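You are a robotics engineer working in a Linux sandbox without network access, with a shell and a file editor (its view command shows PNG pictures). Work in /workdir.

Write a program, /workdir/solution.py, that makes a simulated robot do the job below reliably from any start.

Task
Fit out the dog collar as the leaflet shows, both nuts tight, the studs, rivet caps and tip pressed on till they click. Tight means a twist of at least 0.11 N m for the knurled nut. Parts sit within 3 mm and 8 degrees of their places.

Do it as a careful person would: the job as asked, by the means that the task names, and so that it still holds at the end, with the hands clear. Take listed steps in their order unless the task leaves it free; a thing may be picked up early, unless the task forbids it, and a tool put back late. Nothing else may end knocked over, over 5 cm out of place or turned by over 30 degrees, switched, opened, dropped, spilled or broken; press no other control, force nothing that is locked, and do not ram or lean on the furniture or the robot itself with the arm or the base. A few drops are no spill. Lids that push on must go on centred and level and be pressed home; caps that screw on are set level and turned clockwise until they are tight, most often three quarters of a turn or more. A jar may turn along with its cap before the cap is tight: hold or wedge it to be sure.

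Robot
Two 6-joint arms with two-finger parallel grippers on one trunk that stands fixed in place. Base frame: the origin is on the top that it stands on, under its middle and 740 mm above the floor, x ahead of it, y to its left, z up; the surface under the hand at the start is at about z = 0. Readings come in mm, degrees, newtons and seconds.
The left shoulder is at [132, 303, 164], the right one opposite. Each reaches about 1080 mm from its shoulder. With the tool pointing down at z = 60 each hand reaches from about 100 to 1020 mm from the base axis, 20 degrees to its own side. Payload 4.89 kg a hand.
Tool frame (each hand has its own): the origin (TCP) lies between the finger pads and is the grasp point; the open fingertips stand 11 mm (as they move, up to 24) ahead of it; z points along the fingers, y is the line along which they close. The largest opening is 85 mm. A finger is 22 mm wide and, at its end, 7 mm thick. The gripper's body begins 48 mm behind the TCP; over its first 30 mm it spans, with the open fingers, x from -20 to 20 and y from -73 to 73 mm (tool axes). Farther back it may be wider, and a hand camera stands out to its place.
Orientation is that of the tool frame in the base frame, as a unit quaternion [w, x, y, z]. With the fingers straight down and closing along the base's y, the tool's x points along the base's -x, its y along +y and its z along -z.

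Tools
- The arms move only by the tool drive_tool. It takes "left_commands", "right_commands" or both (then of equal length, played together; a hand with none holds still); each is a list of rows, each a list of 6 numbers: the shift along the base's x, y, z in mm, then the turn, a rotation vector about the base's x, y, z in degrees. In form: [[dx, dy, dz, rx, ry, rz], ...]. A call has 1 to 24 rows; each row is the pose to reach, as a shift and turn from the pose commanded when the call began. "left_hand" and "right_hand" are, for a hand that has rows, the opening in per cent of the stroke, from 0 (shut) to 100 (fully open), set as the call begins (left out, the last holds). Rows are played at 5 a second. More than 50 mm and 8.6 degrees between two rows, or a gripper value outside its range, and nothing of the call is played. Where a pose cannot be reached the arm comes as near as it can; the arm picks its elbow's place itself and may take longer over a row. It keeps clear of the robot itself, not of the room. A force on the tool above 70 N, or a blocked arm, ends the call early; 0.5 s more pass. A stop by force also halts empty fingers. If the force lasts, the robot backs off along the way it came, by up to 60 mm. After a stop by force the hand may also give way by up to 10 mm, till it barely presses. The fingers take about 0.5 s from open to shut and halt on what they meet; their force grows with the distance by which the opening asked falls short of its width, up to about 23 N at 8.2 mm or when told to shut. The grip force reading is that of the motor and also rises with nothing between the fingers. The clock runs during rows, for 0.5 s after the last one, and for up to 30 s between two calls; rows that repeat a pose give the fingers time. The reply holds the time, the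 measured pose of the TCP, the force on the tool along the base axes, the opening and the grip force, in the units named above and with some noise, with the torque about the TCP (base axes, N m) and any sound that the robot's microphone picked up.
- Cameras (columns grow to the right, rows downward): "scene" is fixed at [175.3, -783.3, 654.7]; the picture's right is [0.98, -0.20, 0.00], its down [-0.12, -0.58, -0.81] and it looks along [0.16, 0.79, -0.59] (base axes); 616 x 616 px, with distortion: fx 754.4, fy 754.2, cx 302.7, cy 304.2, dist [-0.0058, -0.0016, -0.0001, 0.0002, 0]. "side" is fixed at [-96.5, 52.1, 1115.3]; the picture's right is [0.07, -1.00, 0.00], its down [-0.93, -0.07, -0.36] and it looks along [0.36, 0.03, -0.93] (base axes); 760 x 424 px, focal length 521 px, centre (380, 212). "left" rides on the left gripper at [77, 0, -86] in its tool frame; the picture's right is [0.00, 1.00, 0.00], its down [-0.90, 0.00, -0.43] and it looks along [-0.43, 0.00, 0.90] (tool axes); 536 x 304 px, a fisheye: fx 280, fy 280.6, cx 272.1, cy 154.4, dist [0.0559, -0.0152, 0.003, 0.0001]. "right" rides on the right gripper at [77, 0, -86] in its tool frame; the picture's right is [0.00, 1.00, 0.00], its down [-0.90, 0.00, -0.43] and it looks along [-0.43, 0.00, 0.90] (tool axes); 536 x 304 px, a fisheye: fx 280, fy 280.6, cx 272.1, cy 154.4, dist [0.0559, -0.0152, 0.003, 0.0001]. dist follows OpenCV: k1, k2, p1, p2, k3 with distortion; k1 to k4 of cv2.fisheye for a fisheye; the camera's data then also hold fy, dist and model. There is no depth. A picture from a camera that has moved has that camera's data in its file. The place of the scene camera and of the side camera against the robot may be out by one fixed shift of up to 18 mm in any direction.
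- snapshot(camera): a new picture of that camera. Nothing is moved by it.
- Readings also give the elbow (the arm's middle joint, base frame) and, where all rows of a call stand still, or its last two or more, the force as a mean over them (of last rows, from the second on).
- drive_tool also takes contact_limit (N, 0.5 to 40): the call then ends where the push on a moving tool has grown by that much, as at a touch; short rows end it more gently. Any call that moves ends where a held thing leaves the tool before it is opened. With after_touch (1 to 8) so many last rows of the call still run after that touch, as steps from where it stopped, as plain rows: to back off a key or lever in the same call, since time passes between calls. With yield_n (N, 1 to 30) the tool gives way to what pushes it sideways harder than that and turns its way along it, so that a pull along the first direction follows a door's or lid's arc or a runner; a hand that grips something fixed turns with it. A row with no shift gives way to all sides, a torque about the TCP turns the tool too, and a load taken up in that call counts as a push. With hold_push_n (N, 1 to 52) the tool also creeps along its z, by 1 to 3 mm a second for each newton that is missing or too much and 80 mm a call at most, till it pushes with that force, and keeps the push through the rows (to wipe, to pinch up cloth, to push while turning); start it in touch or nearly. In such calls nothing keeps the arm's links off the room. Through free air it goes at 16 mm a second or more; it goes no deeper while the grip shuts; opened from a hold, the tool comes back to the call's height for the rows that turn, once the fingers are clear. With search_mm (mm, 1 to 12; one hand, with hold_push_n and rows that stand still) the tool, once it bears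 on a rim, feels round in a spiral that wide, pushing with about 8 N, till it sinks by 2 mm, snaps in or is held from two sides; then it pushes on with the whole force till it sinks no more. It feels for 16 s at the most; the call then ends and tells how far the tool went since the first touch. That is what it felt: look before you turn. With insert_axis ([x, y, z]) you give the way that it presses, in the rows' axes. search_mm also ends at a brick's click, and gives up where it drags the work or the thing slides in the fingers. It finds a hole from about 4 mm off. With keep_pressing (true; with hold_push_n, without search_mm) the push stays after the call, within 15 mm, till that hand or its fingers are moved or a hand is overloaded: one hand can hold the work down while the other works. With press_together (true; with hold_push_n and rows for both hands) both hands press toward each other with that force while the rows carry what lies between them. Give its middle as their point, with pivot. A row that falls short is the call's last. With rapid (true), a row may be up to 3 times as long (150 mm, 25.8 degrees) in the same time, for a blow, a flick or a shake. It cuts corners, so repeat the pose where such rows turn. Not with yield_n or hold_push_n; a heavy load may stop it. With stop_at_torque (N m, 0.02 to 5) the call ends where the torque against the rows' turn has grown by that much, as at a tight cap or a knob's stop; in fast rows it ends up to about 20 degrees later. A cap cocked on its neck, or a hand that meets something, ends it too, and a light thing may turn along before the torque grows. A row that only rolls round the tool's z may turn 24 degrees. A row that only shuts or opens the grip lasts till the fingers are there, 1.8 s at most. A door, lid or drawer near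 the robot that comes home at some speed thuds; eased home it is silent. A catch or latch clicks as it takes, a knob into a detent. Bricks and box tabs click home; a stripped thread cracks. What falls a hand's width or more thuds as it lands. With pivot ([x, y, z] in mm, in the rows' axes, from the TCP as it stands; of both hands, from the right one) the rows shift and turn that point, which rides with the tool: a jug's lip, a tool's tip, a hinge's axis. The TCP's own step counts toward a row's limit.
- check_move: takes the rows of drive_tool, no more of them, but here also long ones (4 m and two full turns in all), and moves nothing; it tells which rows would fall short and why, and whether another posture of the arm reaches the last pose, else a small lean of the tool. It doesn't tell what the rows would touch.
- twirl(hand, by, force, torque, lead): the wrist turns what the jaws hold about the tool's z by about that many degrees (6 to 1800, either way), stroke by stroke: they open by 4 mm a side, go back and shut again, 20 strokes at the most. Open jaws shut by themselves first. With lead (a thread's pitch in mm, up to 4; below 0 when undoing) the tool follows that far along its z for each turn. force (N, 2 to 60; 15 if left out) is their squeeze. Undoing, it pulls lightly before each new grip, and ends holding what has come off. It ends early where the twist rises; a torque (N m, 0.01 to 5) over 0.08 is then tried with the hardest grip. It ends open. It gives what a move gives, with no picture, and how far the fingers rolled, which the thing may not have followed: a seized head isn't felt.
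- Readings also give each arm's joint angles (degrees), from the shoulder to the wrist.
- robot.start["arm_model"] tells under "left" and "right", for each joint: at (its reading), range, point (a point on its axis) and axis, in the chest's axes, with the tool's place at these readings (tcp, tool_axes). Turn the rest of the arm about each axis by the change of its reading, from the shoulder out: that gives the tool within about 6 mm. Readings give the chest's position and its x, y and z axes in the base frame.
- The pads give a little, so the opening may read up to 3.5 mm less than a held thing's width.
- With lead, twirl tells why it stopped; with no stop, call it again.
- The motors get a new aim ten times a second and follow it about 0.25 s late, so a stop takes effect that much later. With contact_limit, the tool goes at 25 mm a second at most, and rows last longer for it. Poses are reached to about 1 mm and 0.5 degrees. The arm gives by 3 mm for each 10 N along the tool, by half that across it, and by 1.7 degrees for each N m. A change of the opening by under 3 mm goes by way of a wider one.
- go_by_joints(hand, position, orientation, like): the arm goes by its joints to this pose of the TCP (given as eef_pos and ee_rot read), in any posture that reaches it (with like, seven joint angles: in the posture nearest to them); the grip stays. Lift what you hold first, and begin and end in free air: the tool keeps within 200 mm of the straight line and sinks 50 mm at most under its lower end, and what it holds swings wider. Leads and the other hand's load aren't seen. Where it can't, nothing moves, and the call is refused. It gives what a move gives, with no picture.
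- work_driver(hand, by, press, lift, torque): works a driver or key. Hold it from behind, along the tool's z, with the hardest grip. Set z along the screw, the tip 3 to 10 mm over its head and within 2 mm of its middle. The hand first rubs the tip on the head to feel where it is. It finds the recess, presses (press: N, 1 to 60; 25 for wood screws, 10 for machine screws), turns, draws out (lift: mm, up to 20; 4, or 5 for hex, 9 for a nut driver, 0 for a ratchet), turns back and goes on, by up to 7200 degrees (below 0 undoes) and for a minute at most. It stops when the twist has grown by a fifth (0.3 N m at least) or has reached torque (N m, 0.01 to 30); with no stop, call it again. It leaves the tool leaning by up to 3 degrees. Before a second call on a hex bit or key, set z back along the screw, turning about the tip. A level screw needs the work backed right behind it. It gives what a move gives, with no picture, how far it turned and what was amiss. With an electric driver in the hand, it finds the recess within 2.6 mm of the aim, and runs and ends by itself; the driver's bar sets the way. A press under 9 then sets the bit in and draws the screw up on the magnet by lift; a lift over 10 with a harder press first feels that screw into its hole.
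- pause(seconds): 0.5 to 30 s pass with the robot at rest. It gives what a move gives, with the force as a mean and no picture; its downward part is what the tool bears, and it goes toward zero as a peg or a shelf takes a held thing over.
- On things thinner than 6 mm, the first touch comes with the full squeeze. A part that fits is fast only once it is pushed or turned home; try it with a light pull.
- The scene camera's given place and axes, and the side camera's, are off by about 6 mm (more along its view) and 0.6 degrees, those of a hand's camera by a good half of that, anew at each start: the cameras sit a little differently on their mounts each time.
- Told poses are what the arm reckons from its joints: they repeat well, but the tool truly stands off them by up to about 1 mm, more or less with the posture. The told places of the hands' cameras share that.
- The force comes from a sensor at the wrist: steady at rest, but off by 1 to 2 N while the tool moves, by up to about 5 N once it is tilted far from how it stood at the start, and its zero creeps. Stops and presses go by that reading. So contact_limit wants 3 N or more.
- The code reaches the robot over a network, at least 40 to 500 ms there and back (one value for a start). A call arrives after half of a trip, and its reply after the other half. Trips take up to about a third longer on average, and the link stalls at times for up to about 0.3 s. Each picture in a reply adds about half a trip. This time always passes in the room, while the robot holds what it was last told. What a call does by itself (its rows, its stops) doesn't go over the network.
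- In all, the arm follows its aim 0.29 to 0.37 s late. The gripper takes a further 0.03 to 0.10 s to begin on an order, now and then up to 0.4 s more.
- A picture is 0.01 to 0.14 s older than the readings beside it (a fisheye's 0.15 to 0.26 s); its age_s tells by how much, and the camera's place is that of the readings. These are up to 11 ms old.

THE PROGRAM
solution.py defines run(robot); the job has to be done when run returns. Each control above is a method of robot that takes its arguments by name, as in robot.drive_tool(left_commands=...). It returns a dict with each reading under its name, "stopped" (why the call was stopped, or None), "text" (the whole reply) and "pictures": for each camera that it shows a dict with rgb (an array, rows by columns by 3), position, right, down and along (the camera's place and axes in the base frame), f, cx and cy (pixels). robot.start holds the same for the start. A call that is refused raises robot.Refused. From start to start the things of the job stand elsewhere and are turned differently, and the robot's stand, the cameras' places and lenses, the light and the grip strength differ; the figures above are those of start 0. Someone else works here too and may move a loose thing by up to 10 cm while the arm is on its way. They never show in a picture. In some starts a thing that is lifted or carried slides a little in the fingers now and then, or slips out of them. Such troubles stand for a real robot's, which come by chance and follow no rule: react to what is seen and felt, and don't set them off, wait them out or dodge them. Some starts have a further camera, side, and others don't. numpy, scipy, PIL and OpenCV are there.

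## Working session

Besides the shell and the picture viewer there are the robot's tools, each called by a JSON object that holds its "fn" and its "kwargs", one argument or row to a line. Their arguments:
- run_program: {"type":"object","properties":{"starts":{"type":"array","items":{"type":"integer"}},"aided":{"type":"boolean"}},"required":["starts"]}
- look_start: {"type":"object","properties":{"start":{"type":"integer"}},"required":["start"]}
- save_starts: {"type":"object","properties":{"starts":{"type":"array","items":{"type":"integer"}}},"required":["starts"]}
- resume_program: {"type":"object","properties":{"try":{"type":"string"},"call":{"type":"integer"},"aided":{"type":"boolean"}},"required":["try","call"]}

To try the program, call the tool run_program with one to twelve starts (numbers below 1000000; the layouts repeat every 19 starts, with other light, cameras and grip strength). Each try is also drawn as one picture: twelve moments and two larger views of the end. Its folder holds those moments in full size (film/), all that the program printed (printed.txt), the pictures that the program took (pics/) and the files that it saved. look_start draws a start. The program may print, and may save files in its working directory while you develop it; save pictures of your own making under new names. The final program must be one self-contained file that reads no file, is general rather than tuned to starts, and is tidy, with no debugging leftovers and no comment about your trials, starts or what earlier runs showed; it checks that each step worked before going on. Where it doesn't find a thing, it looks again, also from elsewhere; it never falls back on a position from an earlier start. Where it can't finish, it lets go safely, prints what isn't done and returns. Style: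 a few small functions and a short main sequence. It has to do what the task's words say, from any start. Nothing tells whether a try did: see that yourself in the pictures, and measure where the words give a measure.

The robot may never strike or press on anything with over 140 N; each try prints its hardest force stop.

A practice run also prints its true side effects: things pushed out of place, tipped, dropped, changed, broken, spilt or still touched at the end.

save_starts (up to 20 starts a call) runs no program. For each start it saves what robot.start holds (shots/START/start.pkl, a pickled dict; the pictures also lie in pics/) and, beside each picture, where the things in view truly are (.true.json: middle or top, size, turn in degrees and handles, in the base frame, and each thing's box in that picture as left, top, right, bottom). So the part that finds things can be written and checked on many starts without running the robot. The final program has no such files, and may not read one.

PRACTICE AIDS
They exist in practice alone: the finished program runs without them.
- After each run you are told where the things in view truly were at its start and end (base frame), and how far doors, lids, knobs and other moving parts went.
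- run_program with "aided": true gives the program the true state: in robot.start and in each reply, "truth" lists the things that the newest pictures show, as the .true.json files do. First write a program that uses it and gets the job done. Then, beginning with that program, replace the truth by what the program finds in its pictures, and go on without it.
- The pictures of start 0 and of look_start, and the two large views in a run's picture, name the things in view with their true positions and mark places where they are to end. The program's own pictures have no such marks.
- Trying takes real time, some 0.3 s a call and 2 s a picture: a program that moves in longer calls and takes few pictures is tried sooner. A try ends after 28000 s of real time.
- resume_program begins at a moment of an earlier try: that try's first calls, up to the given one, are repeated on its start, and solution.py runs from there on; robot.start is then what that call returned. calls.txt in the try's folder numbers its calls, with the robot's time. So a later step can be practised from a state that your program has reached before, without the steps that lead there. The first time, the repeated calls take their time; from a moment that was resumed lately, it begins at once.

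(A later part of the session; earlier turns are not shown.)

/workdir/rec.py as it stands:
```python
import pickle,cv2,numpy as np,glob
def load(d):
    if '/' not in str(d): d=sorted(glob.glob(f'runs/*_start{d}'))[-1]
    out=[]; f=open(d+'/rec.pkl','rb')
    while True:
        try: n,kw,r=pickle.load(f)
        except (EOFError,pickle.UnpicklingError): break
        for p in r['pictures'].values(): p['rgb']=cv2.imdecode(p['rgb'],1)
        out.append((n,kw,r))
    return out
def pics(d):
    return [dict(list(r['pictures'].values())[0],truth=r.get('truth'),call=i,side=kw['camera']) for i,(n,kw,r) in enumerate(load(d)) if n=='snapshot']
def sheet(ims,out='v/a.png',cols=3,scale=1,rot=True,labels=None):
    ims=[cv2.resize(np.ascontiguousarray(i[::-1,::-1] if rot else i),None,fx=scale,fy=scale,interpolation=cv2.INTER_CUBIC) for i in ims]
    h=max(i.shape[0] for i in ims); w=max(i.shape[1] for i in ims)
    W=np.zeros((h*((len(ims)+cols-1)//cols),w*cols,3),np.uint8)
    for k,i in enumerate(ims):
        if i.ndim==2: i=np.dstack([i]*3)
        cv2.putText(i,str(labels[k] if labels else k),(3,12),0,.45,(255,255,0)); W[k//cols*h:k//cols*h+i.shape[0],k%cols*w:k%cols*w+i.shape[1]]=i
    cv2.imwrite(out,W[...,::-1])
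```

{"fn": "run_program", "kwargs": {
  "starts": [247,248,249,250,251,252,253,254,255,256,257,258]
}}

```text
start 247: the program ran to its end; ended at 778 s after 446 calls; force stops 0; side effects: none; picture: runs/032_start247/film.png
truly, at the start (base frame, mm): buckle middle [200.0, 323.0, 16.0], turned -85.0 degrees; lead ring middle [206.0, 259.0, 16.0], turned -85.0 degrees; cover tab middle [241.0, 184.0, 16.0], turned -85.0 degrees; name plate middle [186.0, 179.0, 15.0], turned -85.0 degrees; knurled nut middle [276.0, 66.0, 5.0], turned 92.0 degrees; rivet cap middle [260.0, 31.0, 5.0], turned 140.0 degrees; knurled nut middle [432.0, 84.0, 5.0], turned 30.0 degrees; rivet cap middle [53.0, 77.0, 5.0], turned -59.0 degrees; stone stud middle [200.0, -2.0, 7.0], turned 117.0 degrees; cone stud middle [407.0, 168.0, 9.0], turned -3.0 degrees; stone stud middle [221.0, -41.0, 7.0], turned 162.0 degrees; stone stud middle [461.0, 15.0, 7.0], turned 129.0 degrees; cone stud middle [418.0, 0.0, 9.0], turned 152.0 degrees; stone stud middle [161.0, -303.0, 7.0], turned -46.0 degrees; strap tip middle [248.0, -104.0, 5.0], turned -149.0 degrees; letter n type middle [390.0, 510.0, 13.0], turned -94.0 degrees
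truly, at the end (base frame, mm): buckle middle [345.0, 289.0, 20.0], turned -90.0 degrees; lead ring middle [345.0, 178.0, 20.0], turned -90.0 degrees; cover tab middle [344.0, 233.0, 25.0], turned -90.0 degrees; name plate middle [345.0, 20.0, 19.0], turned -89.0 degrees; knurled nut middle [345.0, 210.0, 33.0], turned -152.0 degrees; rivet cap middle [345.0, -13.0, 25.0], turned -130.0 degrees; knurled nut middle [345.0, 254.0, 33.0], turned 141.0 degrees; rivet cap middle [345.0, 51.0, 25.0], turned 107.0 degrees; stone stud middle [345.0, -106.0, 24.0], turned -153.0 degrees; cone stud middle [345.0, 112.0, 26.0], turned 87.0 degrees; stone stud middle [345.0, -42.0, 24.0], turned -108.0 degrees; stone stud middle [345.0, 80.0, 24.0], turned -141.0 degrees; cone stud middle [345.0, -74.0, 26.0], turned -117.0 degrees; stone stud middle [345.0, 144.0, 24.0], turned -1.0 degrees; strap tip middle [346.0, -204.0, 19.0], turned -90.0 degrees; collar strap middle [345.0, 47.0, 22.0], turned -90.0 degrees

start 248: the program ran to its end; ended at 821 s after 456 calls; force stops 0; side effects: none; picture: runs/032_start248/film.png
truly, at the start (base frame, mm): buckle middle [178.0, 252.0, 16.0], turned -83.0 degrees; lead ring middle [185.0, 188.0, 16.0], turned -83.0 degrees; cover tab middle [222.0, 114.0, 16.0], turned -83.0 degrees; name plate middle [167.0, 107.0, 15.0], turned -83.0 degrees; knurled nut middle [409.0, 20.0, 5.0], turned -71.0 degrees; rivet cap middle [467.0, 152.0, 5.0], turned 19.0 degrees; knurled nut middle [280.0, 38.0, 5.0], turned -177.0 degrees; rivet cap middle [434.0, 192.0, 5.0], turned 159.0 degrees; stone stud middle [277.0, -6.0, 7.0], turned 71.0 degrees; cone stud middle [183.0, -62.0, 9.0], turned 38.0 degrees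; stone stud middle [227.0, -139.0, 7.0], turned -173.0 degrees; stone stud middle [467.0, 19.0, 7.0], turned 36.0 degrees; cone stud middle [152.0, -292.0, 9.0], turned -23.0 degrees; stone stud middle [397.0, -81.0, 7.0], turned 162.0 degrees; strap tip middle [262.0, -320.0, 5.0], turned 1.0 degrees; leaflet middle [533.0, -274.0, 133.0], turned -89.0 degrees
truly, at the end (base frame, mm): buckle middle [343.0, 288.0, 20.0], turned -90.0 degrees; lead ring middle [343.0, 178.0, 20.0], turned -90.0 degrees; cover tab middle [344.0, 233.0, 25.0], turned -90.0 degrees; name plate middle [345.0, 20.0, 19.0], turned -90.0 degrees; knurled nut middle [345.0, 255.0, 33.0], turned 37.0 degrees; rivet cap middle [345.0, 52.0, 25.0], turned 109.0 degrees; knurled nut middle [345.0, 211.0, 33.0], turned -69.0 degrees; rivet cap middle [345.0, -12.0, 25.0], turned -110.0 degrees; stone stud middle [345.0, 145.0, 24.0], turned 161.0 degrees; cone stud middle [345.0, -73.0, 26.0], turned 128.0 degrees; stone stud middle [345.0, 81.0, 24.0], turned -82.0 degrees; stone stud middle [345.0, -41.0, 24.0], turned 126.0 degrees; cone stud middle [345.0, 113.0, 26.0], turned 22.0 degrees; stone stud middle [345.0, -105.0, 24.0], turned -108.0 degrees; strap tip middle [346.0, -204.0, 18.0], turned -91.0 degrees; collar strap middle [345.0, 48.0, 22.0], turned -90.0 degrees

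start 249: the program ran to its end; ended at 1160 s after 774 calls; force stops 0; side effects: none; picture: runs/032_start249/film.png
truly, at the start (base frame, mm): buckle middle [280.0, 205.0, 16.0], turned -105.0 degrees; lead ring middle [263.0, 143.0, 16.0], turned -105.0 degrees; cover tab middle [269.0, 61.0, 16.0], turned -105.0 degrees; name plate middle [215.0, 75.0, 15.0], turned -105.0 degrees; knurled nut middle [516.0, 44.0, 5.0], turned 174.0 degrees; rivet cap middle [495.0, -77.0, 5.0], turned 171.0 degrees; knurled nut middle [311.0, -66.0, 5.0], turned 137.0 degrees; rivet cap middle [317.0, -139.0, 5.0], turned -93.0 degrees; stone stud middle [497.0, -10.0, 7.0], turned 116.0 degrees; cone stud middle [255.0, -124.0, 9.0], turned 169.0 degrees; stone stud middle [296.0, -430.0, 7.0], turned -58.0 degrees; stone stud middle [220.0, -31.0, 7.0], turned 95.0 degrees; cone stud middle [253.0, -55.0, 9.0], turned -44.0 degrees; stone stud middle [171.0, -360.0, 7.0], turned 15.0 degrees; strap tip middle [323.0, -37.0, 5.0], turned -149.0 degrees; leaflet middle [567.0, -381.0, 133.0], turned -89.0 degrees
truly, at the end (base frame, mm): buckle middle [394.0, 190.0, 20.0], turned -90.0 degrees; lead ring middle [394.0, 80.0, 20.0], turned -90.0 degrees; cover tab middle [395.0, 134.0, 25.0], turned -90.0 degrees; name plate middle [394.0, -80.0, 19.0], turned 90.0 degrees; knurled nut middle [395.0, 111.0, 33.0], turned -66.0 degrees; rivet cap middle [395.0, -48.0, 25.0], turned -105.0 degrees; knurled nut middle [395.0, 155.0, 33.0], turned -161.0 degrees; rivet cap middle [395.0, -112.0, 25.0], turned -3.0 degrees; stone stud middle [394.0, -205.0, 24.0], turned -155.0 degrees; cone stud middle [395.0, 13.0, 26.0], turned -105.0 degrees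; stone stud middle [394.0, -141.0, 24.0], turned 32.0 degrees; stone stud middle [395.0, -19.0, 24.0], turned -175.0 degrees; cone stud middle [394.0, -173.0, 26.0], turned 46.0 degrees; stone stud middle [395.0, 45.0, 24.0], turned 90.0 degrees; strap tip middle [394.0, -304.0, 19.0], turned -90.0 degrees; collar strap middle [395.0, -52.0, 22.0], turned -90.0 degrees

start 250: the program ran to its end; ended at 884 s after 592 calls; force stops 0; side effects: none; picture: runs/032_start250/film.png
truly, at the start (base frame, mm): buckle middle [275.0, 302.0, 16.0], turned -90.0 degrees; lead ring middle [275.0, 238.0, 16.0], turned -90.0 degrees; cover tab middle [303.0, 160.0, 16.0], turned -90.0 degrees; name plate middle [247.0, 160.0, 15.0], turned -90.0 degrees; knurled nut middle [472.0, 63.0, 5.0], turned -121.0 degrees; rivet cap middle [112.0, -34.0, 5.0], turned -141.0 degrees; knurled nut middle [310.0, 52.0, 5.0], turned -92.0 degrees; rivet cap middle [169.0, 354.0, 5.0], turned -133.0 degrees; stone stud middle [273.0, -139.0, 7.0], turned 95.0 degrees; cone stud middle [340.0, -336.0, 9.0], turned 19.0 degrees; stone stud middle [487.0, -2.0, 7.0], turned -14.0 degrees; stone stud middle [449.0, -25.0, 7.0], turned -78.0 degrees; cone stud middle [184.0, 64.0, 9.0], turned -71.0 degrees; stone stud middle [219.0, 74.0, 7.0], turned -28.0 degrees; strap tip middle [174.0, -238.0, 5.0], turned 64.0 degrees; leaflet middle [581.0, -283.0, 133.0], turned -83.0 degrees
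truly, at the end (base frame, mm): buckle middle [394.0, 290.0, 20.0], turned -90.0 degrees; lead ring middle [394.0, 179.0, 20.0], turned -90.0 degrees; cover tab middle [394.0, 233.0, 25.0], turned -90.0 degrees; name plate middle [395.0, 20.0, 19.0], turned -90.0 degrees; knurled nut middle [395.0, 255.0, 33.0], turned 0.0 degrees; rivet cap middle [395.0, 52.0, 25.0], turned -98.0 degrees; knurled nut middle [395.0, 211.0, 33.0], turned 29.0 degrees; rivet cap middle [395.0, -12.0, 25.0], turned -163.0 degrees; stone stud middle [395.0, 145.0, 24.0], turned -175.0 degrees; cone stud middle [395.0, -73.0, 26.0], turned 108.0 degrees; stone stud middle [395.0, -41.0, 24.0], turned 75.0 degrees; stone stud middle [395.0, 81.0, 24.0], turned 12.0 degrees; cone stud middle [395.0, 113.0, 26.0], turned 19.0 degrees; stone stud middle [395.0, -105.0, 24.0], turned 64.0 degrees; strap tip middle [395.0, -203.0, 18.0], turned -90.0 degrees; collar strap middle [395.0, 48.0, 22.0], turned -90.0 degrees

start 251: the program ran to its end; ended at 940 s after 618 calls; force stops 0; side effects: none; picture: runs/032_start251/film.png
truly, at the start (base frame, mm): buckle middle [260.0, 152.0, 16.0], turned -89.0 degrees; lead ring middle [261.0, 88.0, 16.0], turned -89.0 degrees; cover tab middle [291.0, 11.0, 16.0], turned -89.0 degrees; name plate middle [235.0, 10.0, 15.0], turned -89.0 degrees; knurled nut middle [440.0, 215.0, 5.0], turned -37.0 degrees; rivet cap middle [464.0, 14.0, 5.0], turned 30.0 degrees; knurled nut middle [482.0, 176.0, 5.0], turned -59.0 degrees; rivet cap middle [231.0, -286.0, 5.0], turned 69.0 degrees; stone stud middle [486.0, -177.0, 7.0], turned -104.0 degrees; cone stud middle [137.0, -148.0, 9.0], turned 71.0 degrees; stone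 stud middle [195.0, -432.0, 7.0], turned -45.0 degrees; stone stud middle [232.0, -216.0, 7.0], turned 66.0 degrees; cone stud middle [140.0, -202.0, 9.0], turned 3.0 degrees; stone stud middle [226.0, -173.0, 7.0], turned -115.0 degrees; strap tip middle [279.0, -134.0, 5.0], turned 96.0 degrees; leaflet middle [615.0, -460.0, 133.0], turned -90.0 degrees
truly, at the end (base frame, mm): buckle middle [396.0, 90.0, 20.0], turned -90.0 degrees; lead ring middle [395.0, -20.0, 20.0], turned -90.0 degrees; cover tab middle [395.0, 34.0, 25.0], turned -90.0 degrees; name plate middle [395.0, -180.0, 19.0], turned -90.0 degrees; knurled nut middle [395.0, 11.0, 33.0], turned 46.0 degrees; rivet cap middle [395.0, -148.0, 25.0], turned 119.0 degrees; knurled nut middle [395.0, 55.0, 33.0], turned 63.0 degrees; rivet cap middle [395.0, -212.0, 25.0], turned 159.0 degrees; stone stud middle [395.0, -305.0, 24.0], turned -14.0 degrees; cone stud middle [395.0, -87.0, 26.0], turned 161.0 degrees; stone stud middle [395.0, -119.0, 24.0], turned 45.0 degrees; stone stud middle [395.0, -241.0, 24.0], turned 157.0 degrees; cone stud middle [395.0, -273.0, 26.0], turned 94.0 degrees; stone stud middle [395.0, -55.0, 24.0], turned -90.0 degrees; strap tip middle [395.0, -403.0, 18.0], turned -90.0 degrees; parts rest middle [262.0, 70.0, 7.0], turned -89.0 degrees

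start 252: the program ran to its end; ended at 1046 s after 613 calls; force stops 1, the hardest at 70 N; side effects: none; picture: runs/032_start252/film.png
truly, at the start (base frame, mm): buckle middle [187.0, 289.0, 16.0], turned -90.0 degrees; lead ring middle [187.0, 225.0, 16.0], turned -90.0 degrees; cover tab middle [215.0, 147.0, 16.0], turned -90.0 degrees; name plate middle [159.0, 147.0, 15.0], turned -90.0 degrees; knurled nut middle [105.0, 259.0, 5.0], turned -9.0 degrees; rivet cap middle [214.0, -50.0, 5.0], turned -87.0 degrees; knurled nut middle [164.0, -65.0, 5.0], turned -146.0 degrees; rivet cap middle [26.0, -94.0, 5.0], turned -34.0 degrees; stone stud middle [99.0, 221.0, 7.0], turned 52.0 degrees; cone stud middle [35.0, 99.0, 9.0], turned 36.0 degrees; stone stud middle [385.0, 131.0, 7.0], turned -50.0 degrees; stone stud middle [108.0, 34.0, 7.0], turned 95.0 degrees; cone stud middle [361.0, 26.0, 9.0], turned -122.0 degrees; stone stud middle [59.0, 279.0, 7.0], turned -106.0 degrees; strap tip middle [76.0, -66.0, 5.0], turned -143.0 degrees; letter n type middle [340.0, 510.0, 13.0], turned -94.0 degrees
truly, at the end (base frame, mm): buckle middle [294.0, 288.0, 20.0], turned 90.0 degrees; lead ring middle [294.0, 178.0, 20.0], turned -90.0 degrees; cover tab middle [294.0, 233.0, 25.0], turned -90.0 degrees; name plate middle [294.0, 19.0, 19.0], turned -90.0 degrees; knurled nut middle [295.0, 210.0, 33.0], turned 98.0 degrees; rivet cap middle [295.0, -13.0, 25.0], turned 3.0 degrees; knurled nut middle [295.0, 254.0, 33.0], turned -38.0 degrees; rivet cap middle [295.0, 51.0, 25.0], turned 13.0 degrees; stone stud middle [295.0, 144.0, 24.0], turned 142.0 degrees; cone stud middle [295.0, 112.0, 26.0], turned 126.0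 degrees; stone stud middle [295.0, 80.0, 24.0], turned 39.0 degrees; stone stud middle [295.0, -42.0, 24.0], turned -130.0 degrees; cone stud middle [295.0, -74.0, 26.0], turned -32.0 degrees; stone stud middle [295.0, -106.0, 24.0], turned -72.0 degrees; strap tip middle [294.0, -205.0, 19.0], turned -91.0 degrees; collar strap middle [295.0, 47.0, 22.0], turned -90.0 degrees

start 253: the program ran to its end; ended at 1005 s after 877 calls; force stops 0; side effects: none; picture: runs/032_start253/film.png
truly, at the start (base frame, mm): buckle middle [257.0, 20.0, 16.0], turned -89.0 degrees; lead ring middle [258.0, -45.0, 16.0], turned -89.0 degrees; cover tab middle [287.0, -122.0, 16.0], turned -89.0 degrees; name plate middle [231.0, -123.0, 15.0], turned -89.0 degrees; knurled nut middle [460.0, 109.0, 5.0], turned -166.0 degrees; rivet cap middle [183.0, -415.0, 5.0], turned -176.0 degrees; knurled nut middle [370.0, 152.0, 5.0], turned 8.0 degrees; rivet cap middle [342.0, -71.0, 5.0], turned 4.0 degrees; stone stud middle [232.0, -275.0, 7.0], turned 63.0 degrees; cone stud middle [282.0, -330.0, 9.0], turned 172.0 degrees; stone stud middle [295.0, -602.0, 7.0], turned -37.0 degrees; stone stud middle [217.0, -344.0, 7.0], turned -23.0 degrees; cone stud middle [274.0, -214.0, 9.0], turned -66.0 degrees; stone stud middle [264.0, -456.0, 7.0], turned 148.0 degrees; strap tip middle [171.0, -514.0, 5.0], turned -41.0 degrees; pattern card middle [646.0, -139.0, 76.0], turned -93.0 degrees
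truly, at the end (base frame, mm): buckle middle [396.0, -11.0, 20.0], turned -90.0 degrees; lead ring middle [396.0, -121.0, 20.0], turned -90.0 degrees; cover tab middle [394.0, -66.0, 25.0], turned -90.0 degrees; name plate middle [395.0, -280.0, 19.0], turned -90.0 degrees; knurled nut middle [395.0, -45.0, 33.0], turned -46.0 degrees; rivet cap middle [395.0, -248.0, 25.0], turned -86.0 degrees; knurled nut middle [395.0, -89.0, 33.0], turned 174.0 degrees; rivet cap middle [395.0, -312.0, 25.0], turned 92.0 degrees; stone stud middle [395.0, -155.0, 24.0], turned 157.0 degrees; cone stud middle [394.0, -373.0, 26.0], turned -99.0 degrees; stone stud middle [395.0, -219.0, 24.0], turned -99.0 degrees; stone stud middle [395.0, -341.0, 24.0], turned 68.0 degrees; cone stud middle [395.0, -187.0, 26.0], turned 24.0 degrees; stone stud middle [394.0, -405.0, 24.0], turned -122.0 degrees; strap tip middle [394.0, -503.0, 19.0], turned -89.0 degrees; parts rest middle [258.0, -62.0, 7.0], turned -89.0 degrees

start 254: the program ran to its end; ended at 919 s after 656 calls; force stops 0; side effects: none; picture: runs/032_start254/film.png
truly, at the start (base frame, mm): buckle middle [265.0, 78.0, 16.0], turned -110.0 degrees; lead ring middle [243.0, 18.0, 16.0], turned -110.0 degrees; cover tab middle [242.0, -64.0, 16.0], turned -110.0 degrees; name plate middle [190.0, -45.0, 15.0], turned -110.0 degrees; knurled nut middle [506.0, -18.0, 5.0], turned -65.0 degrees; rivet cap middle [484.0, 102.0, 5.0], turned -63.0 degrees; knurled nut middle [369.0, 181.0, 5.0], turned 67.0 degrees; rivet cap middle [191.0, -207.0, 5.0], turned 48.0 degrees; stone stud middle [481.0, -113.0, 7.0], turned 89.0 degrees; cone stud middle [531.0, -196.0, 9.0], turned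 32.0 degrees; stone stud middle [296.0, -169.0, 7.0], turned 83.0 degrees; stone stud middle [188.0, -453.0, 7.0], turned -155.0 degrees; cone stud middle [451.0, -170.0, 9.0], turned -73.0 degrees; stone stud middle [495.0, -177.0, 7.0], turned 58.0 degrees; strap tip middle [270.0, -223.0, 5.0], turned -156.0 degrees; leaflet middle [596.0, -462.0, 133.0], turned -89.0 degrees
truly, at the end (base frame, mm): buckle middle [393.0, 89.0, 20.0], turned -89.0 degrees; lead ring middle [393.0, -21.0, 20.0], turned -90.0 degrees; cover tab middle [394.0, 34.0, 25.0], turned -90.0 degrees; name plate middle [395.0, -179.0, 19.0], turned -90.0 degrees; knurled nut middle [395.0, 55.0, 33.0], turned 56.0 degrees; rivet cap middle [395.0, -148.0, 25.0], turned 24.0 degrees; knurled nut middle [395.0, 11.0, 33.0], turned -169.0 degrees; rivet cap middle [395.0, -212.0, 25.0], turned 138.0 degrees; stone stud middle [395.0, -55.0, 24.0], turned -128.0 degrees; cone stud middle [395.0, -87.0, 26.0], turned 121.0 degrees; stone stud middle [395.0, -241.0, 24.0], turned 173.0 degrees; stone stud middle [395.0, -119.0, 24.0], turned -65.0 degrees; cone stud middle [395.0, -273.0, 26.0], turned 16.0 degrees; stone stud middle [395.0, -305.0, 24.0], turned 149.0 degrees; strap tip middle [395.0, -403.0, 18.0], turned -90.0 degrees; parts rest middle [237.0, 2.0, 7.0], turned -110.0 degrees

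start 255: the program ran to its end; ended at 983 s after 519 calls; force stops 0; side effects: none; picture: runs/032_start255/film.png
truly, at the start (base frame, mm): buckle middle [183.0, 302.0, 16.0], turned -90.0 degrees; lead ring middle [183.0, 238.0, 16.0], turned -90.0 degrees; cover tab middle [210.0, 160.0, 16.0], turned -90.0 degrees; name plate middle [154.0, 161.0, 15.0], turned -90.0 degrees; knurled nut middle [221.0, 367.0, 5.0], turned -38.0 degrees; rivet cap middle [365.0, 103.0, 5.0], turned 110.0 degrees; knurled nut middle [393.0, 292.0, 5.0], turned -156.0 degrees; stone stud middle [397.0, -10.0, 7.0], turned 165.0 degrees; cone stud middle [405.0, 181.0, 9.0], turned -179.0 degrees; stone stud middle [124.0, 61.0, 7.0], turned 85.0 degrees; stone stud middle [80.0, 104.0, 7.0], turned 78.0 degrees; cone stud middle [116.0, -90.0, 9.0], turned 59.0 degrees; stone stud middle [172.0, -159.0, 7.0], turned -164.0 degrees; strap tip middle [416.0, 11.0, 5.0], turned 36.0 degrees; pattern card middle [494.0, 620.0, 76.0], turned -90.0 degrees; pattern card middle [498.0, 239.0, 76.0], turned -91.0 degrees
truly, at the end (base frame, mm): buckle middle [293.0, 289.0, 20.0], turned -90.0 degrees; lead ring middle [293.0, 179.0, 20.0], turned -90.0 degrees; cover tab middle [294.0, 234.0, 25.0], turned -89.0 degrees; name plate middle [295.0, 20.0, 19.0], turned -90.0 degrees; knurled nut middle [295.0, 211.0, 33.0], turned -167.0 degrees; rivet cap middle [294.0, -12.0, 25.0], turned -160.0 degrees; knurled nut middle [295.0, 255.0, 33.0], turned -44.0 degrees; rivet cap middle [295.0, 52.0, 25.0], turned 35.0 degrees; stone stud middle [294.0, -105.0, 24.0], turned -134.0 degrees; cone stud middle [294.0, -73.0, 26.0], turned -89.0 degrees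; stone stud middle [295.0, 81.0, 24.0], turned -169.0 degrees; stone stud middle [294.0, -41.0, 24.0], turned 167.0 degrees; cone stud middle [295.0, 113.0, 26.0], turned 149.0 degrees; stone stud middle [295.0, 145.0, 24.0], turned -72.0 degrees; strap tip middle [294.0, -203.0, 20.0], turned -91.0 degrees; collar strap middle [295.0, 48.0, 22.0], turned -90.0 degrees

start 256: the program ran to its end; ended at 852 s after 447 calls; force stops 0; side effects: none; picture: runs/032_start256/film.png
truly, at the start (base frame, mm): buckle middle [270.0, 286.0, 16.0], turned -89.0 degrees; lead ring middle [271.0, 222.0, 16.0], turned -89.0 degrees; cover tab middle [300.0, 145.0, 16.0], turned -89.0 degrees; name plate middle [244.0, 144.0, 15.0], turned -89.0 degrees; knurled nut middle [155.0, 218.0, 5.0], turned 90.0 degrees; rivet cap middle [343.0, 45.0, 5.0], turned 30.0 degrees; knurled nut middle [473.0, 276.0, 5.0], turned 19.0 degrees; rivet cap middle [349.0, 186.0, 5.0], turned 154.0 degrees; stone stud middle [228.0, 2.0, 7.0], turned -122.0 degrees; cone stud middle [414.0, -324.0, 9.0], turned 119.0 degrees; stone stud middle [197.0, -274.0, 7.0], turned 15.0 degrees; stone stud middle [523.0, 132.0, 7.0], turned -69.0 degrees; cone stud middle [174.0, -70.0, 9.0], turned -113.0 degrees; stone stud middle [527.0, 45.0, 7.0], turned 26.0 degrees; strap tip middle [144.0, -226.0, 5.0], turned 162.0 degrees; leaflet middle [585.0, -303.0, 133.0], turned -98.0 degrees
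truly, at the end (base frame, mm): buckle middle [396.0, 290.0, 20.0], turned -89.0 degrees; lead ring middle [396.0, 179.0, 20.0], turned -89.0 degrees; cover tab middle [395.0, 234.0, 25.0], turned -90.0 degrees; name plate middle [396.0, 21.0, 19.0], turned -90.0 degrees; knurled nut middle [395.0, 211.0, 33.0], turned -168.0 degrees; rivet cap middle [395.0, 52.0, 25.0], turned 120.0 degrees; knurled nut middle [395.0, 255.0, 33.0], turned 127.0 degrees; rivet cap middle [395.0, -12.0, 25.0], turned -115.0 degrees; stone stud middle [395.0, 145.0, 24.0], turned -32.0 degrees; cone stud middle [395.0, 113.0, 26.0], turned -151.0 degrees; stone stud middle [395.0, 81.0, 24.0], turned 90.0 degrees; stone stud middle [395.0, -41.0, 24.0], turned 21.0 degrees; cone stud middle [395.0, -73.0, 26.0], turned -23.0 degrees; stone stud middle [395.0, -105.0, 24.0], turned 115.0 degrees; strap tip middle [396.0, -203.0, 18.0], turned -90.0 degrees; collar strap middle [395.0, 48.0, 22.0], turned -90.0 degrees

start 257: the program ran to its end; ended at 803 s after 439 calls; force stops 0; side effects: none; picture: runs/032_start257/film.png
truly, at the start (base frame, mm): buckle middle [244.0, 197.0, 16.0], turned -77.0 degrees; lead ring middle [258.0, 135.0, 16.0], turned -77.0 degrees; cover tab middle [303.0, 65.0, 16.0], turned -77.0 degrees; name plate middle [248.0, 53.0, 15.0], turned -77.0 degrees; knurled nut middle [446.0, 282.0, 5.0], turned -27.0 degrees; rivet cap middle [509.0, -55.0, 5.0], turned 30.0 degrees; knurled nut middle [471.0, -62.0, 5.0], turned 64.0 degrees; rivet cap middle [301.0, -197.0, 5.0], turned -62.0 degrees; stone stud middle [333.0, -93.0, 7.0], turned -73.0 degrees; cone stud middle [302.0, -151.0, 9.0], turned -7.0 degrees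; stone stud middle [126.0, -162.0, 7.0], turned -140.0 degrees; stone stud middle [142.0, 97.0, 7.0], turned -41.0 degrees; cone stud middle [257.0, -254.0, 9.0], turned 59.0 degrees; stone stud middle [161.0, -96.0, 7.0], turned 159.0 degrees; strap tip middle [274.0, -51.0, 5.0], turned 138.0 degrees; leaflet middle [602.0, -353.0, 133.0], turned -95.0 degrees
truly, at the end (base frame, mm): buckle middle [396.0, 189.0, 20.0], turned -90.0 degrees; lead ring middle [396.0, 78.0, 20.0], turned -90.0 degrees; cover tab middle [395.0, 134.0, 25.0], turned -90.0 degrees; name plate middle [395.0, -79.0, 19.0], turned -90.0 degrees; knurled nut middle [395.0, 155.0, 33.0], turned 80.0 degrees; rivet cap middle [395.0, -48.0, 25.0], turned 119.0 degrees; knurled nut middle [395.0, 111.0, 33.0], turned 176.0 degrees; rivet cap middle [395.0, -112.0, 25.0], turned 27.0 degrees; stone stud middle [394.0, -205.0, 24.0], turned 16.0 degrees; cone stud middle [395.0, 13.0, 26.0], turned 83.0 degrees; stone stud middle [395.0, -19.0, 24.0], turned -50.0 degrees; stone stud middle [395.0, -141.0, 24.0], turned -16.0 degrees; cone stud middle [395.0, -173.0, 26.0], turned 114.0 degrees; stone stud middle [395.0, 45.0, 24.0], turned -110.0 degrees; strap tip middle [394.0, -303.0, 19.0], turned -91.0 degrees; collar strap middle [395.0, -52.0, 22.0], turned -90.0 degrees

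start 258: the program ran to its end; ended at 945 s after 635 calls; force stops 0; side effects: none; picture: runs/032_start258/film.png
truly, at the start (base frame, mm): buckle middle [244.0, 258.0, 16.0], turned -87.0 degrees; lead ring middle [247.0, 194.0, 16.0], turned -87.0 degrees; cover tab middle [279.0, 118.0, 16.0], turned -87.0 degrees; name plate middle [223.0, 115.0, 15.0], turned -87.0 degrees; knurled nut middle [501.0, 173.0, 5.0], turned -89.0 degrees; rivet cap middle [467.0, -131.0, 5.0], turned -153.0 degrees; knurled nut middle [336.0, 77.0, 5.0], turned -116.0 degrees; rivet cap middle [297.0, -23.0, 5.0], turned -107.0 degrees; stone stud middle [242.0, -83.0, 7.0], turned 30.0 degrees; cone stud middle [276.0, -151.0, 9.0], turned -103.0 degrees; stone stud middle [100.0, -167.0, 7.0], turned -11.0 degrees; stone stud middle [207.0, -233.0, 7.0], turned -143.0 degrees; cone stud middle [278.0, -89.0, 9.0], turned -140.0 degrees; stone stud middle [190.0, -336.0, 7.0], turned -62.0 degrees; strap tip middle [256.0, -197.0, 5.0], turned 87.0 degrees; leaflet middle [602.0, -307.0, 133.0], turned -91.0 degrees
truly, at the end (base frame, mm): buckle middle [393.0, 239.0, 20.0], turned -90.0 degrees; lead ring middle [394.0, 128.0, 20.0], turned -90.0 degrees; cover tab middle [394.0, 182.0, 25.0], turned -90.0 degrees; name plate middle [395.0, -30.0, 19.0], turned -90.0 degrees; knurled nut middle [395.0, 160.0, 33.0], turned 20.0 degrees; rivet cap middle [395.0, 1.0, 25.0], turned -68.0 degrees; knurled nut middle [395.0, 204.0, 33.0], turned -6.0 degrees; rivet cap middle [395.0, -63.0, 25.0], turned -17.0 degrees; stone stud middle [395.0, 94.0, 24.0], turned 120.0 degrees; cone stud middle [395.0, 62.0, 26.0], turned -14.0 degrees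; stone stud middle [395.0, -92.0, 24.0], turned 50.0 degrees; stone stud middle [395.0, 30.0, 24.0], turned -53.0 degrees; cone stud middle [395.0, -124.0, 26.0], turned -51.0 degrees; stone stud middle [395.0, -156.0, 24.0], turned 14.0 degrees; strap tip middle [395.0, -254.0, 19.0], turned -90.0 degrees; collar strap middle [395.0, -3.0, 22.0], turned -90.0 degrees
```

```bash
cd /workdir; ls runs/032_start252 runs/032_start252/pics | head -20; for d in runs/032_*; do echo $d $(cat $d/printed.txt); done; head -5 runs/032_start252/calls.txt; grep -n -i "force\|70" runs/032_start252/calls.txt | grep -v contact_limit | head
```

```text
runs/032_start252:
calls.txt
film
film.png
pics
printed.txt
solution.py

runs/032_start252/pics:
000_left.json
000_left.png
000_right.json
000_right.png
000_scene.json
000_scene.png
000_side.json
000_side.png
006_right.json
006_right.png
009_right.json
runs/032_start247
runs/032_start248
runs/032_start249
runs/032_start250
runs/032_start251
runs/032_start252
runs/032_start253
runs/032_start254
runs/032_start255
runs/032_start256
runs/032_start257
runs/032_start258
1 1.2 s drive_tool
2 6.8 s drive_tool
3 8.0 s drive_tool
4 9.5 s drive_tool
5 9.9 s snapshot
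70:70 166.8 s drive_tool
170:170 374.4 s drive_tool
268:268 570.5 s drive_tool
269:269 570.9 s snapshot
270:270 574.8 s drive_tool
319:319 670.7 s drive_tool
370:370 691.4 s check_move
381:381 700.0 s check_move
382:382 700.3 s check_move
383:383 700.8 s check_move
```

View /workdir/runs/032_start255/film.png

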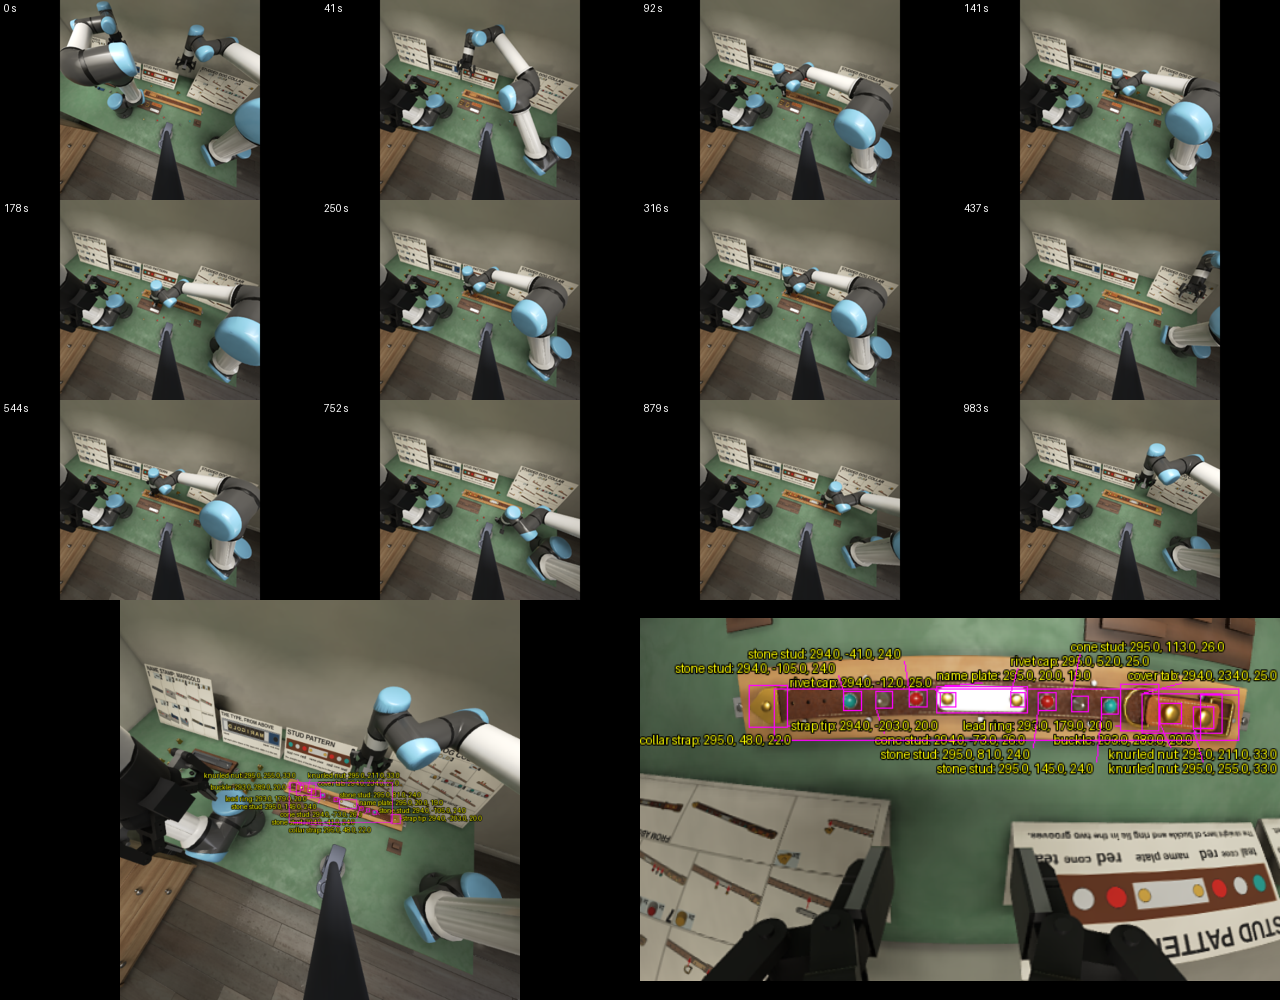

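```bash
cd /workdir && grep -h "SEATED strap tip" runs/02[2-9]*/log.txt runs/03[01]*/log.txt | sed -E 's/.*SEATED strap tip (\w+).*TRUE strap tip \[[^,]*, [^,]*, ([0-9.]+)\] yaw (\S+) tilt (\S+) (.*)/\1 z\2 tilt \4 \5/' | sort | uniq -c; python3 - <<'E'
import re
L=[l.split() for l in open('runs/032_start252/calls.txt')]
print(' '.join(f"{l[0]}@{float(l[1]):.0f}" for l in L if l[3]=='snapshot'))
E
ls runs/032_start252/film; tail -3 runs/032_start252/calls.txt
```

```text
      1 False z17.0 tilt 11 [8.0, 26.0]
      3 False z23.0 tilt 178 [16.0, 30.0]
      3 True z18.0 tilt 0 [12.0, 24.0]
     17 True z18.0 tilt 0 [12.0, 25.0]
      4 True z19.0 tilt 0 [12.0, 25.0]
      5 True z19.0 tilt 0 [13.0, 25.0]
      4 True z19.0 tilt 1 [12.0, 25.0]
      2 True z19.0 tilt 1 [12.0, 26.0]
      1 True z19.0 tilt 1 [13.0, 25.0]
      3 True z19.0 tilt 2 [12.0, 26.0]
      1 True z20.0 tilt 0 [14.0, 26.0]
      1 True z20.0 tilt 1 [13.0, 26.0]
      2 True z20.0 tilt 3 [12.0, 27.0]
      1 True z20.0 tilt 4 [13.0, 27.0]
5@10 7@16 9@21 11@26 13@29 15@33 17@36 19@39 21@43 23@46 25@50 27@54 30@62 35@100 39@108 44@117 54@134 58@143 63@154 69@165 73@170 78@184 83@193 89@204 93@208 97@217 102@226 108@237 112@244 116@250 122@265 171@375 175@381 179@387 185@403 234@514 238@519 243@532 248@542 254@553 262@564 269@571 274@583 281@596 285@602 289@609 294@621 301@633 305@640 309@647 314@660 321@673 372@697 421@719 426@732 432@744 437@755 442@763 447@776 453@787 457@795 461@801 467@816 473@827 478@836 483@844 488@857 494@868 506@878 518@887 520@894 524@902 528@908 533@920 539@932 549@939 559@949 573@964 581@974 594@1000 598@1008 604@1022 612@1041
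00_0s.png
01_46s.png
02_99s.png
03_142s.png
04_206s.png
05_258s.png
06_361s.png
07_450s.png
08_616s.png
09_849s.png
10_941s.png
11_1046s.png
611 1041.0 s drive_tool
612 1041.3 s snapshot
613 1046.3 s drive_tool
```

View /workdir/runs/032_start252/film.png

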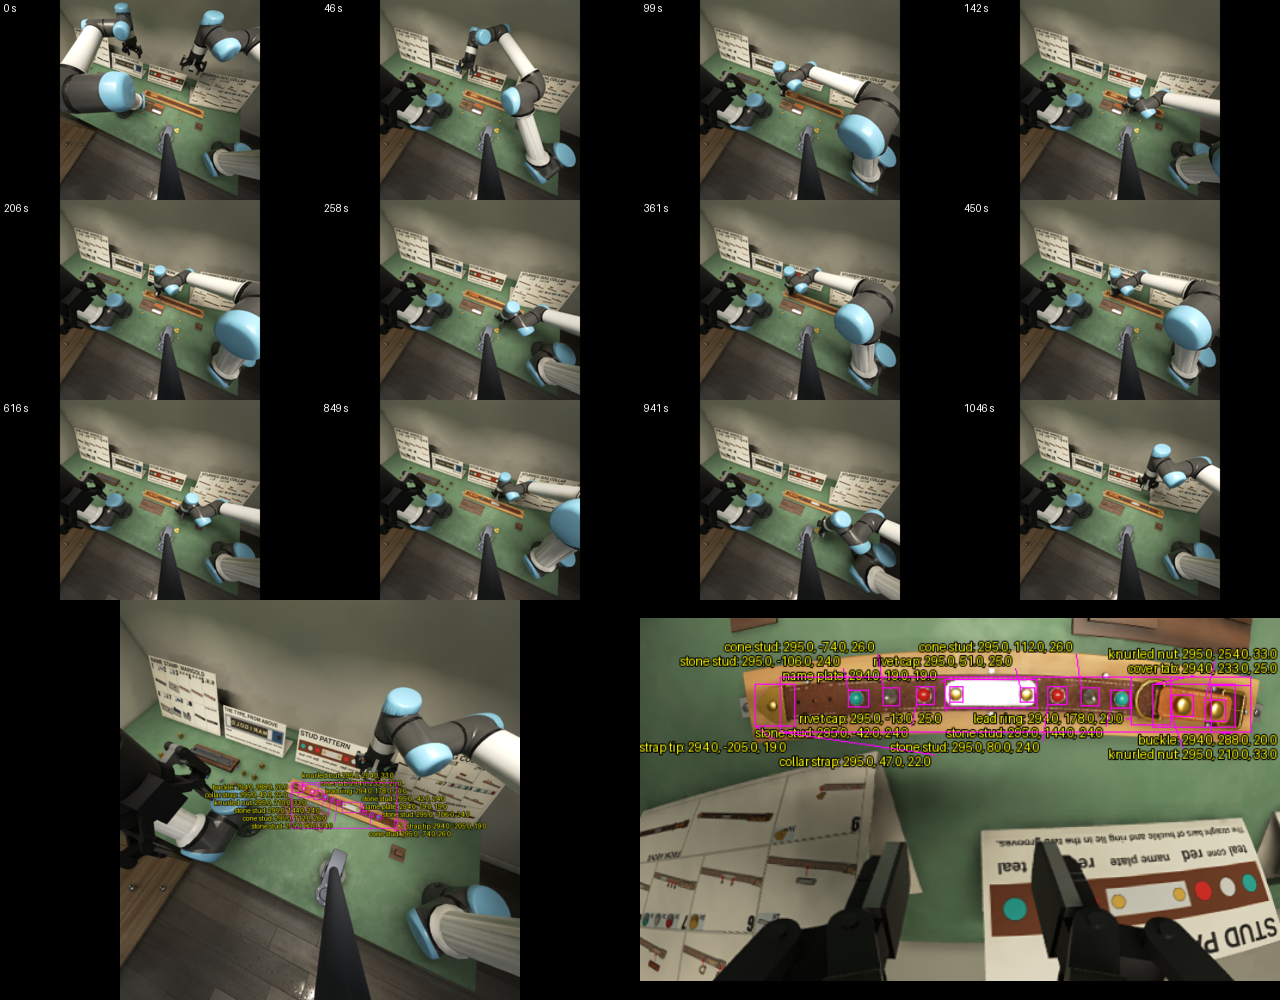

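```bash
cd /workdir && cat > seq.py <<'E'
import sys,glob,json,cv2,numpy as np
from rec import sheet
d=sys.argv[1]; a,b=int(sys.argv[2]),int(sys.argv[3])
F=sorted(glob.glob(d+'/pics/*_right.png'))[a:b]
ims=[cv2.imread(f)[...,::-1] for f in F]
lab=[]
for f in F:
    j=json.load(open(f[:-4]+'.json')); lab.append(f.split('/')[-1][:3]+' '+str([round(x) for x in j['position']]))
sheet(ims,cols=int(sys.argv[4]) if len(sys.argv)>4 else 6,scale=float(sys.argv[5]) if len(sys.argv)>5 else .5,labels=lab)
print(len(glob.glob(d+'/pics/*_right.png')))
E
python3 seq.py runs/032_start252 15 57; python3 - <<'E'
L=[l.split() for l in open('/workdir/runs/032_start252/calls.txt')]
t=0;o=[]
for l in L:
    if l[3]!='check_move': o.append(f"{l[0]}{l[3][0]}{float(l[1])-t:.1f}")
    t=float(l[1])
print(' '.join(o[195:]))
E
```

```text
84
210d3.6 211d1.3 212d3.4 213d1.4 214d3.6 215d1.3 216d3.4 217d1.4 218d3.6 219d1.4 220d2.6 221d1.8 222d3.0 223d1.3 224d1.7 225d3.0 226d1.4 227d2.0 228d1.4 229d1.1 230d3.0 231d1.9 232d2.1 233d1.5 234s0.4 235d1.8 237d2.2 238s0.3 240d5.7 241d1.5 242d3.9 243s0.4 244d3.0 245d1.5 246d1.7 247d3.0 248s0.4 249d2.5 250d3.3 251d1.3 252d2.0 253d1.6 254s0.3 255d1.7 260d5.8 261d1.5 262s0.4 267d1.3 268d4.0 269s0.4 270d3.9 271d1.4 272d1.8 273d4.3 274s0.4 275d2.3 276d3.1 277d2.1 278d1.4 279d2.0 280d1.8 281s0.4 282d1.4 284d4.4 285s0.3 287d1.4 288d3.9 289s0.4 290d4.2 291d1.4 292d1.7 293d4.4 294s0.4 295d2.3 296d3.1 297d2.1 298d1.3 299d2.0 300d1.6 301s0.3 302d1.4 304d5.0 305s0.4 307d1.3 308d3.9 309s0.4 310d4.3 311d1.3 312d1.8 313d5.2 314s0.3 315d2.4 316d3.4 317d1.9 318d1.4 319d1.9 320d1.6 321s0.3 322d1.7 371d4.8 372s0.4 419d1.4 420d4.0 421s0.4 422d4.3 423d1.4 424d1.7 425d5.3 426s0.4 427d2.5 428d3.3 429d1.4 430d2.0 431d1.5 432s0.4 433d2.1 435d3.9 436d5.0 437s0.3 439d1.1 440d1.5 441d3.9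 442s0.5 443d4.1 444d1.5 445d1.7 446d5.1 447s0.3 448d2.5 449d3.3 450d1.4 451d2.1 452d1.5 453s0.4 454d1.4 456d5.8 457s0.4 459d1.4 460d3.9 461s0.4 462d4.2 463d1.4 464d1.8 465d5.8 466d1.2 467s0.3 468d2.5 469d3.3 470d1.4 471d1.9 472d1.6 473s0.3 474d1.5 476d3.8 477d3.8 478s0.3 480d1.2 481d1.4 482d4.0 483s0.4 484d4.3 485d1.4 486d1.8 487d4.6 488s0.3 489d2.5 490d3.5 491d1.4 492d2.0 493d1.6 494s0.3 495d2.1 505d3.9 506s0.4 516d1.3 517d4.0 518s0.3 519d6.8 520s0.3 521d2.5 523d4.5 524s0.4 526d1.3 527d4.0 528s0.4 529d4.5 530d1.4 531d1.7 532d4.4 533s0.3 534d2.5 535d3.6 536d1.4 537d2.0 538d1.5 539s0.6 540d1.7 548d2.4 549s0.4 557d1.4 558d3.9 559s0.4 560d2.9 561d1.5 562d1.4 563d2.0 564d1.2 572d2.4 573s0.3 579d2.4 580d3.9 581s0.3 582d3.2 583d1.4 584d1.7 587d5.4 588d4.7 589d1.4 590d2.0 591d1.2 593d3.2 594s0.3 596d1.4 597d4.0 598s0.3 599d3.1 600d1.4 601d1.8 602d5.8 603d1.9 604s0.3 605d2.6 606d2.6 607d1.5 608d7.1 609d1.4 610d2.0 611d1.5 612s0.3 613d5.0
```

View /workdir/v/a.png

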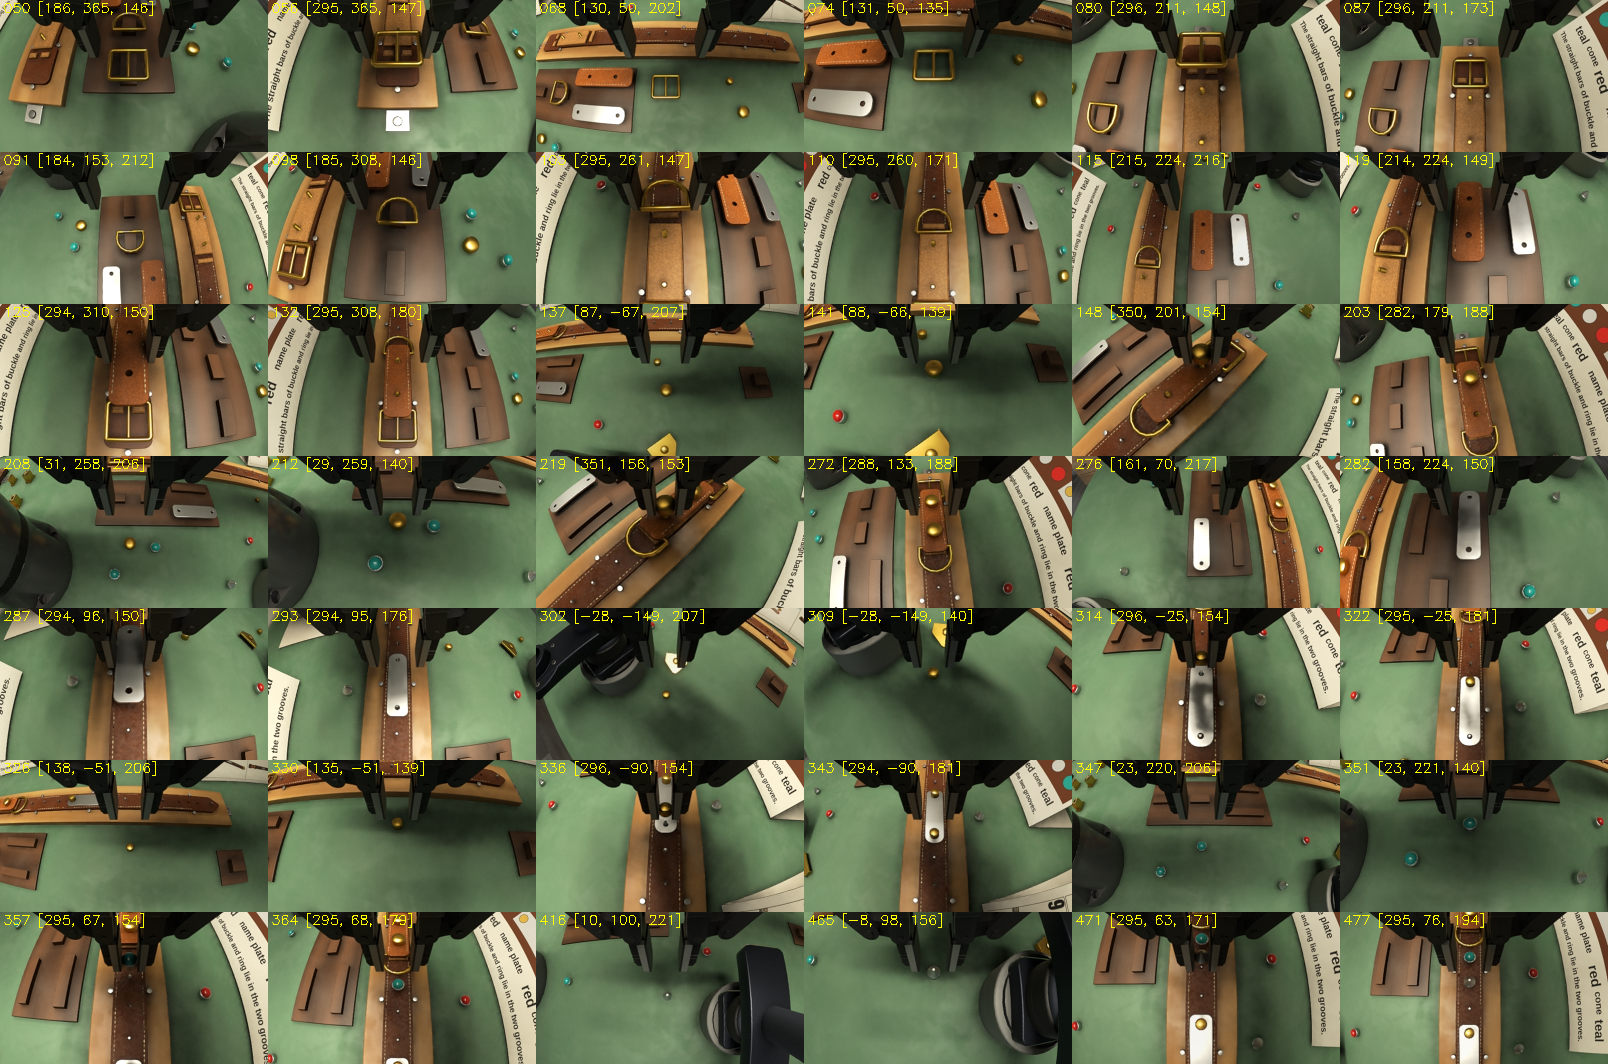

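```bash
cd /workdir && python3 seq.py runs/032_start252 63 84 5 .62
```

```text
84
```

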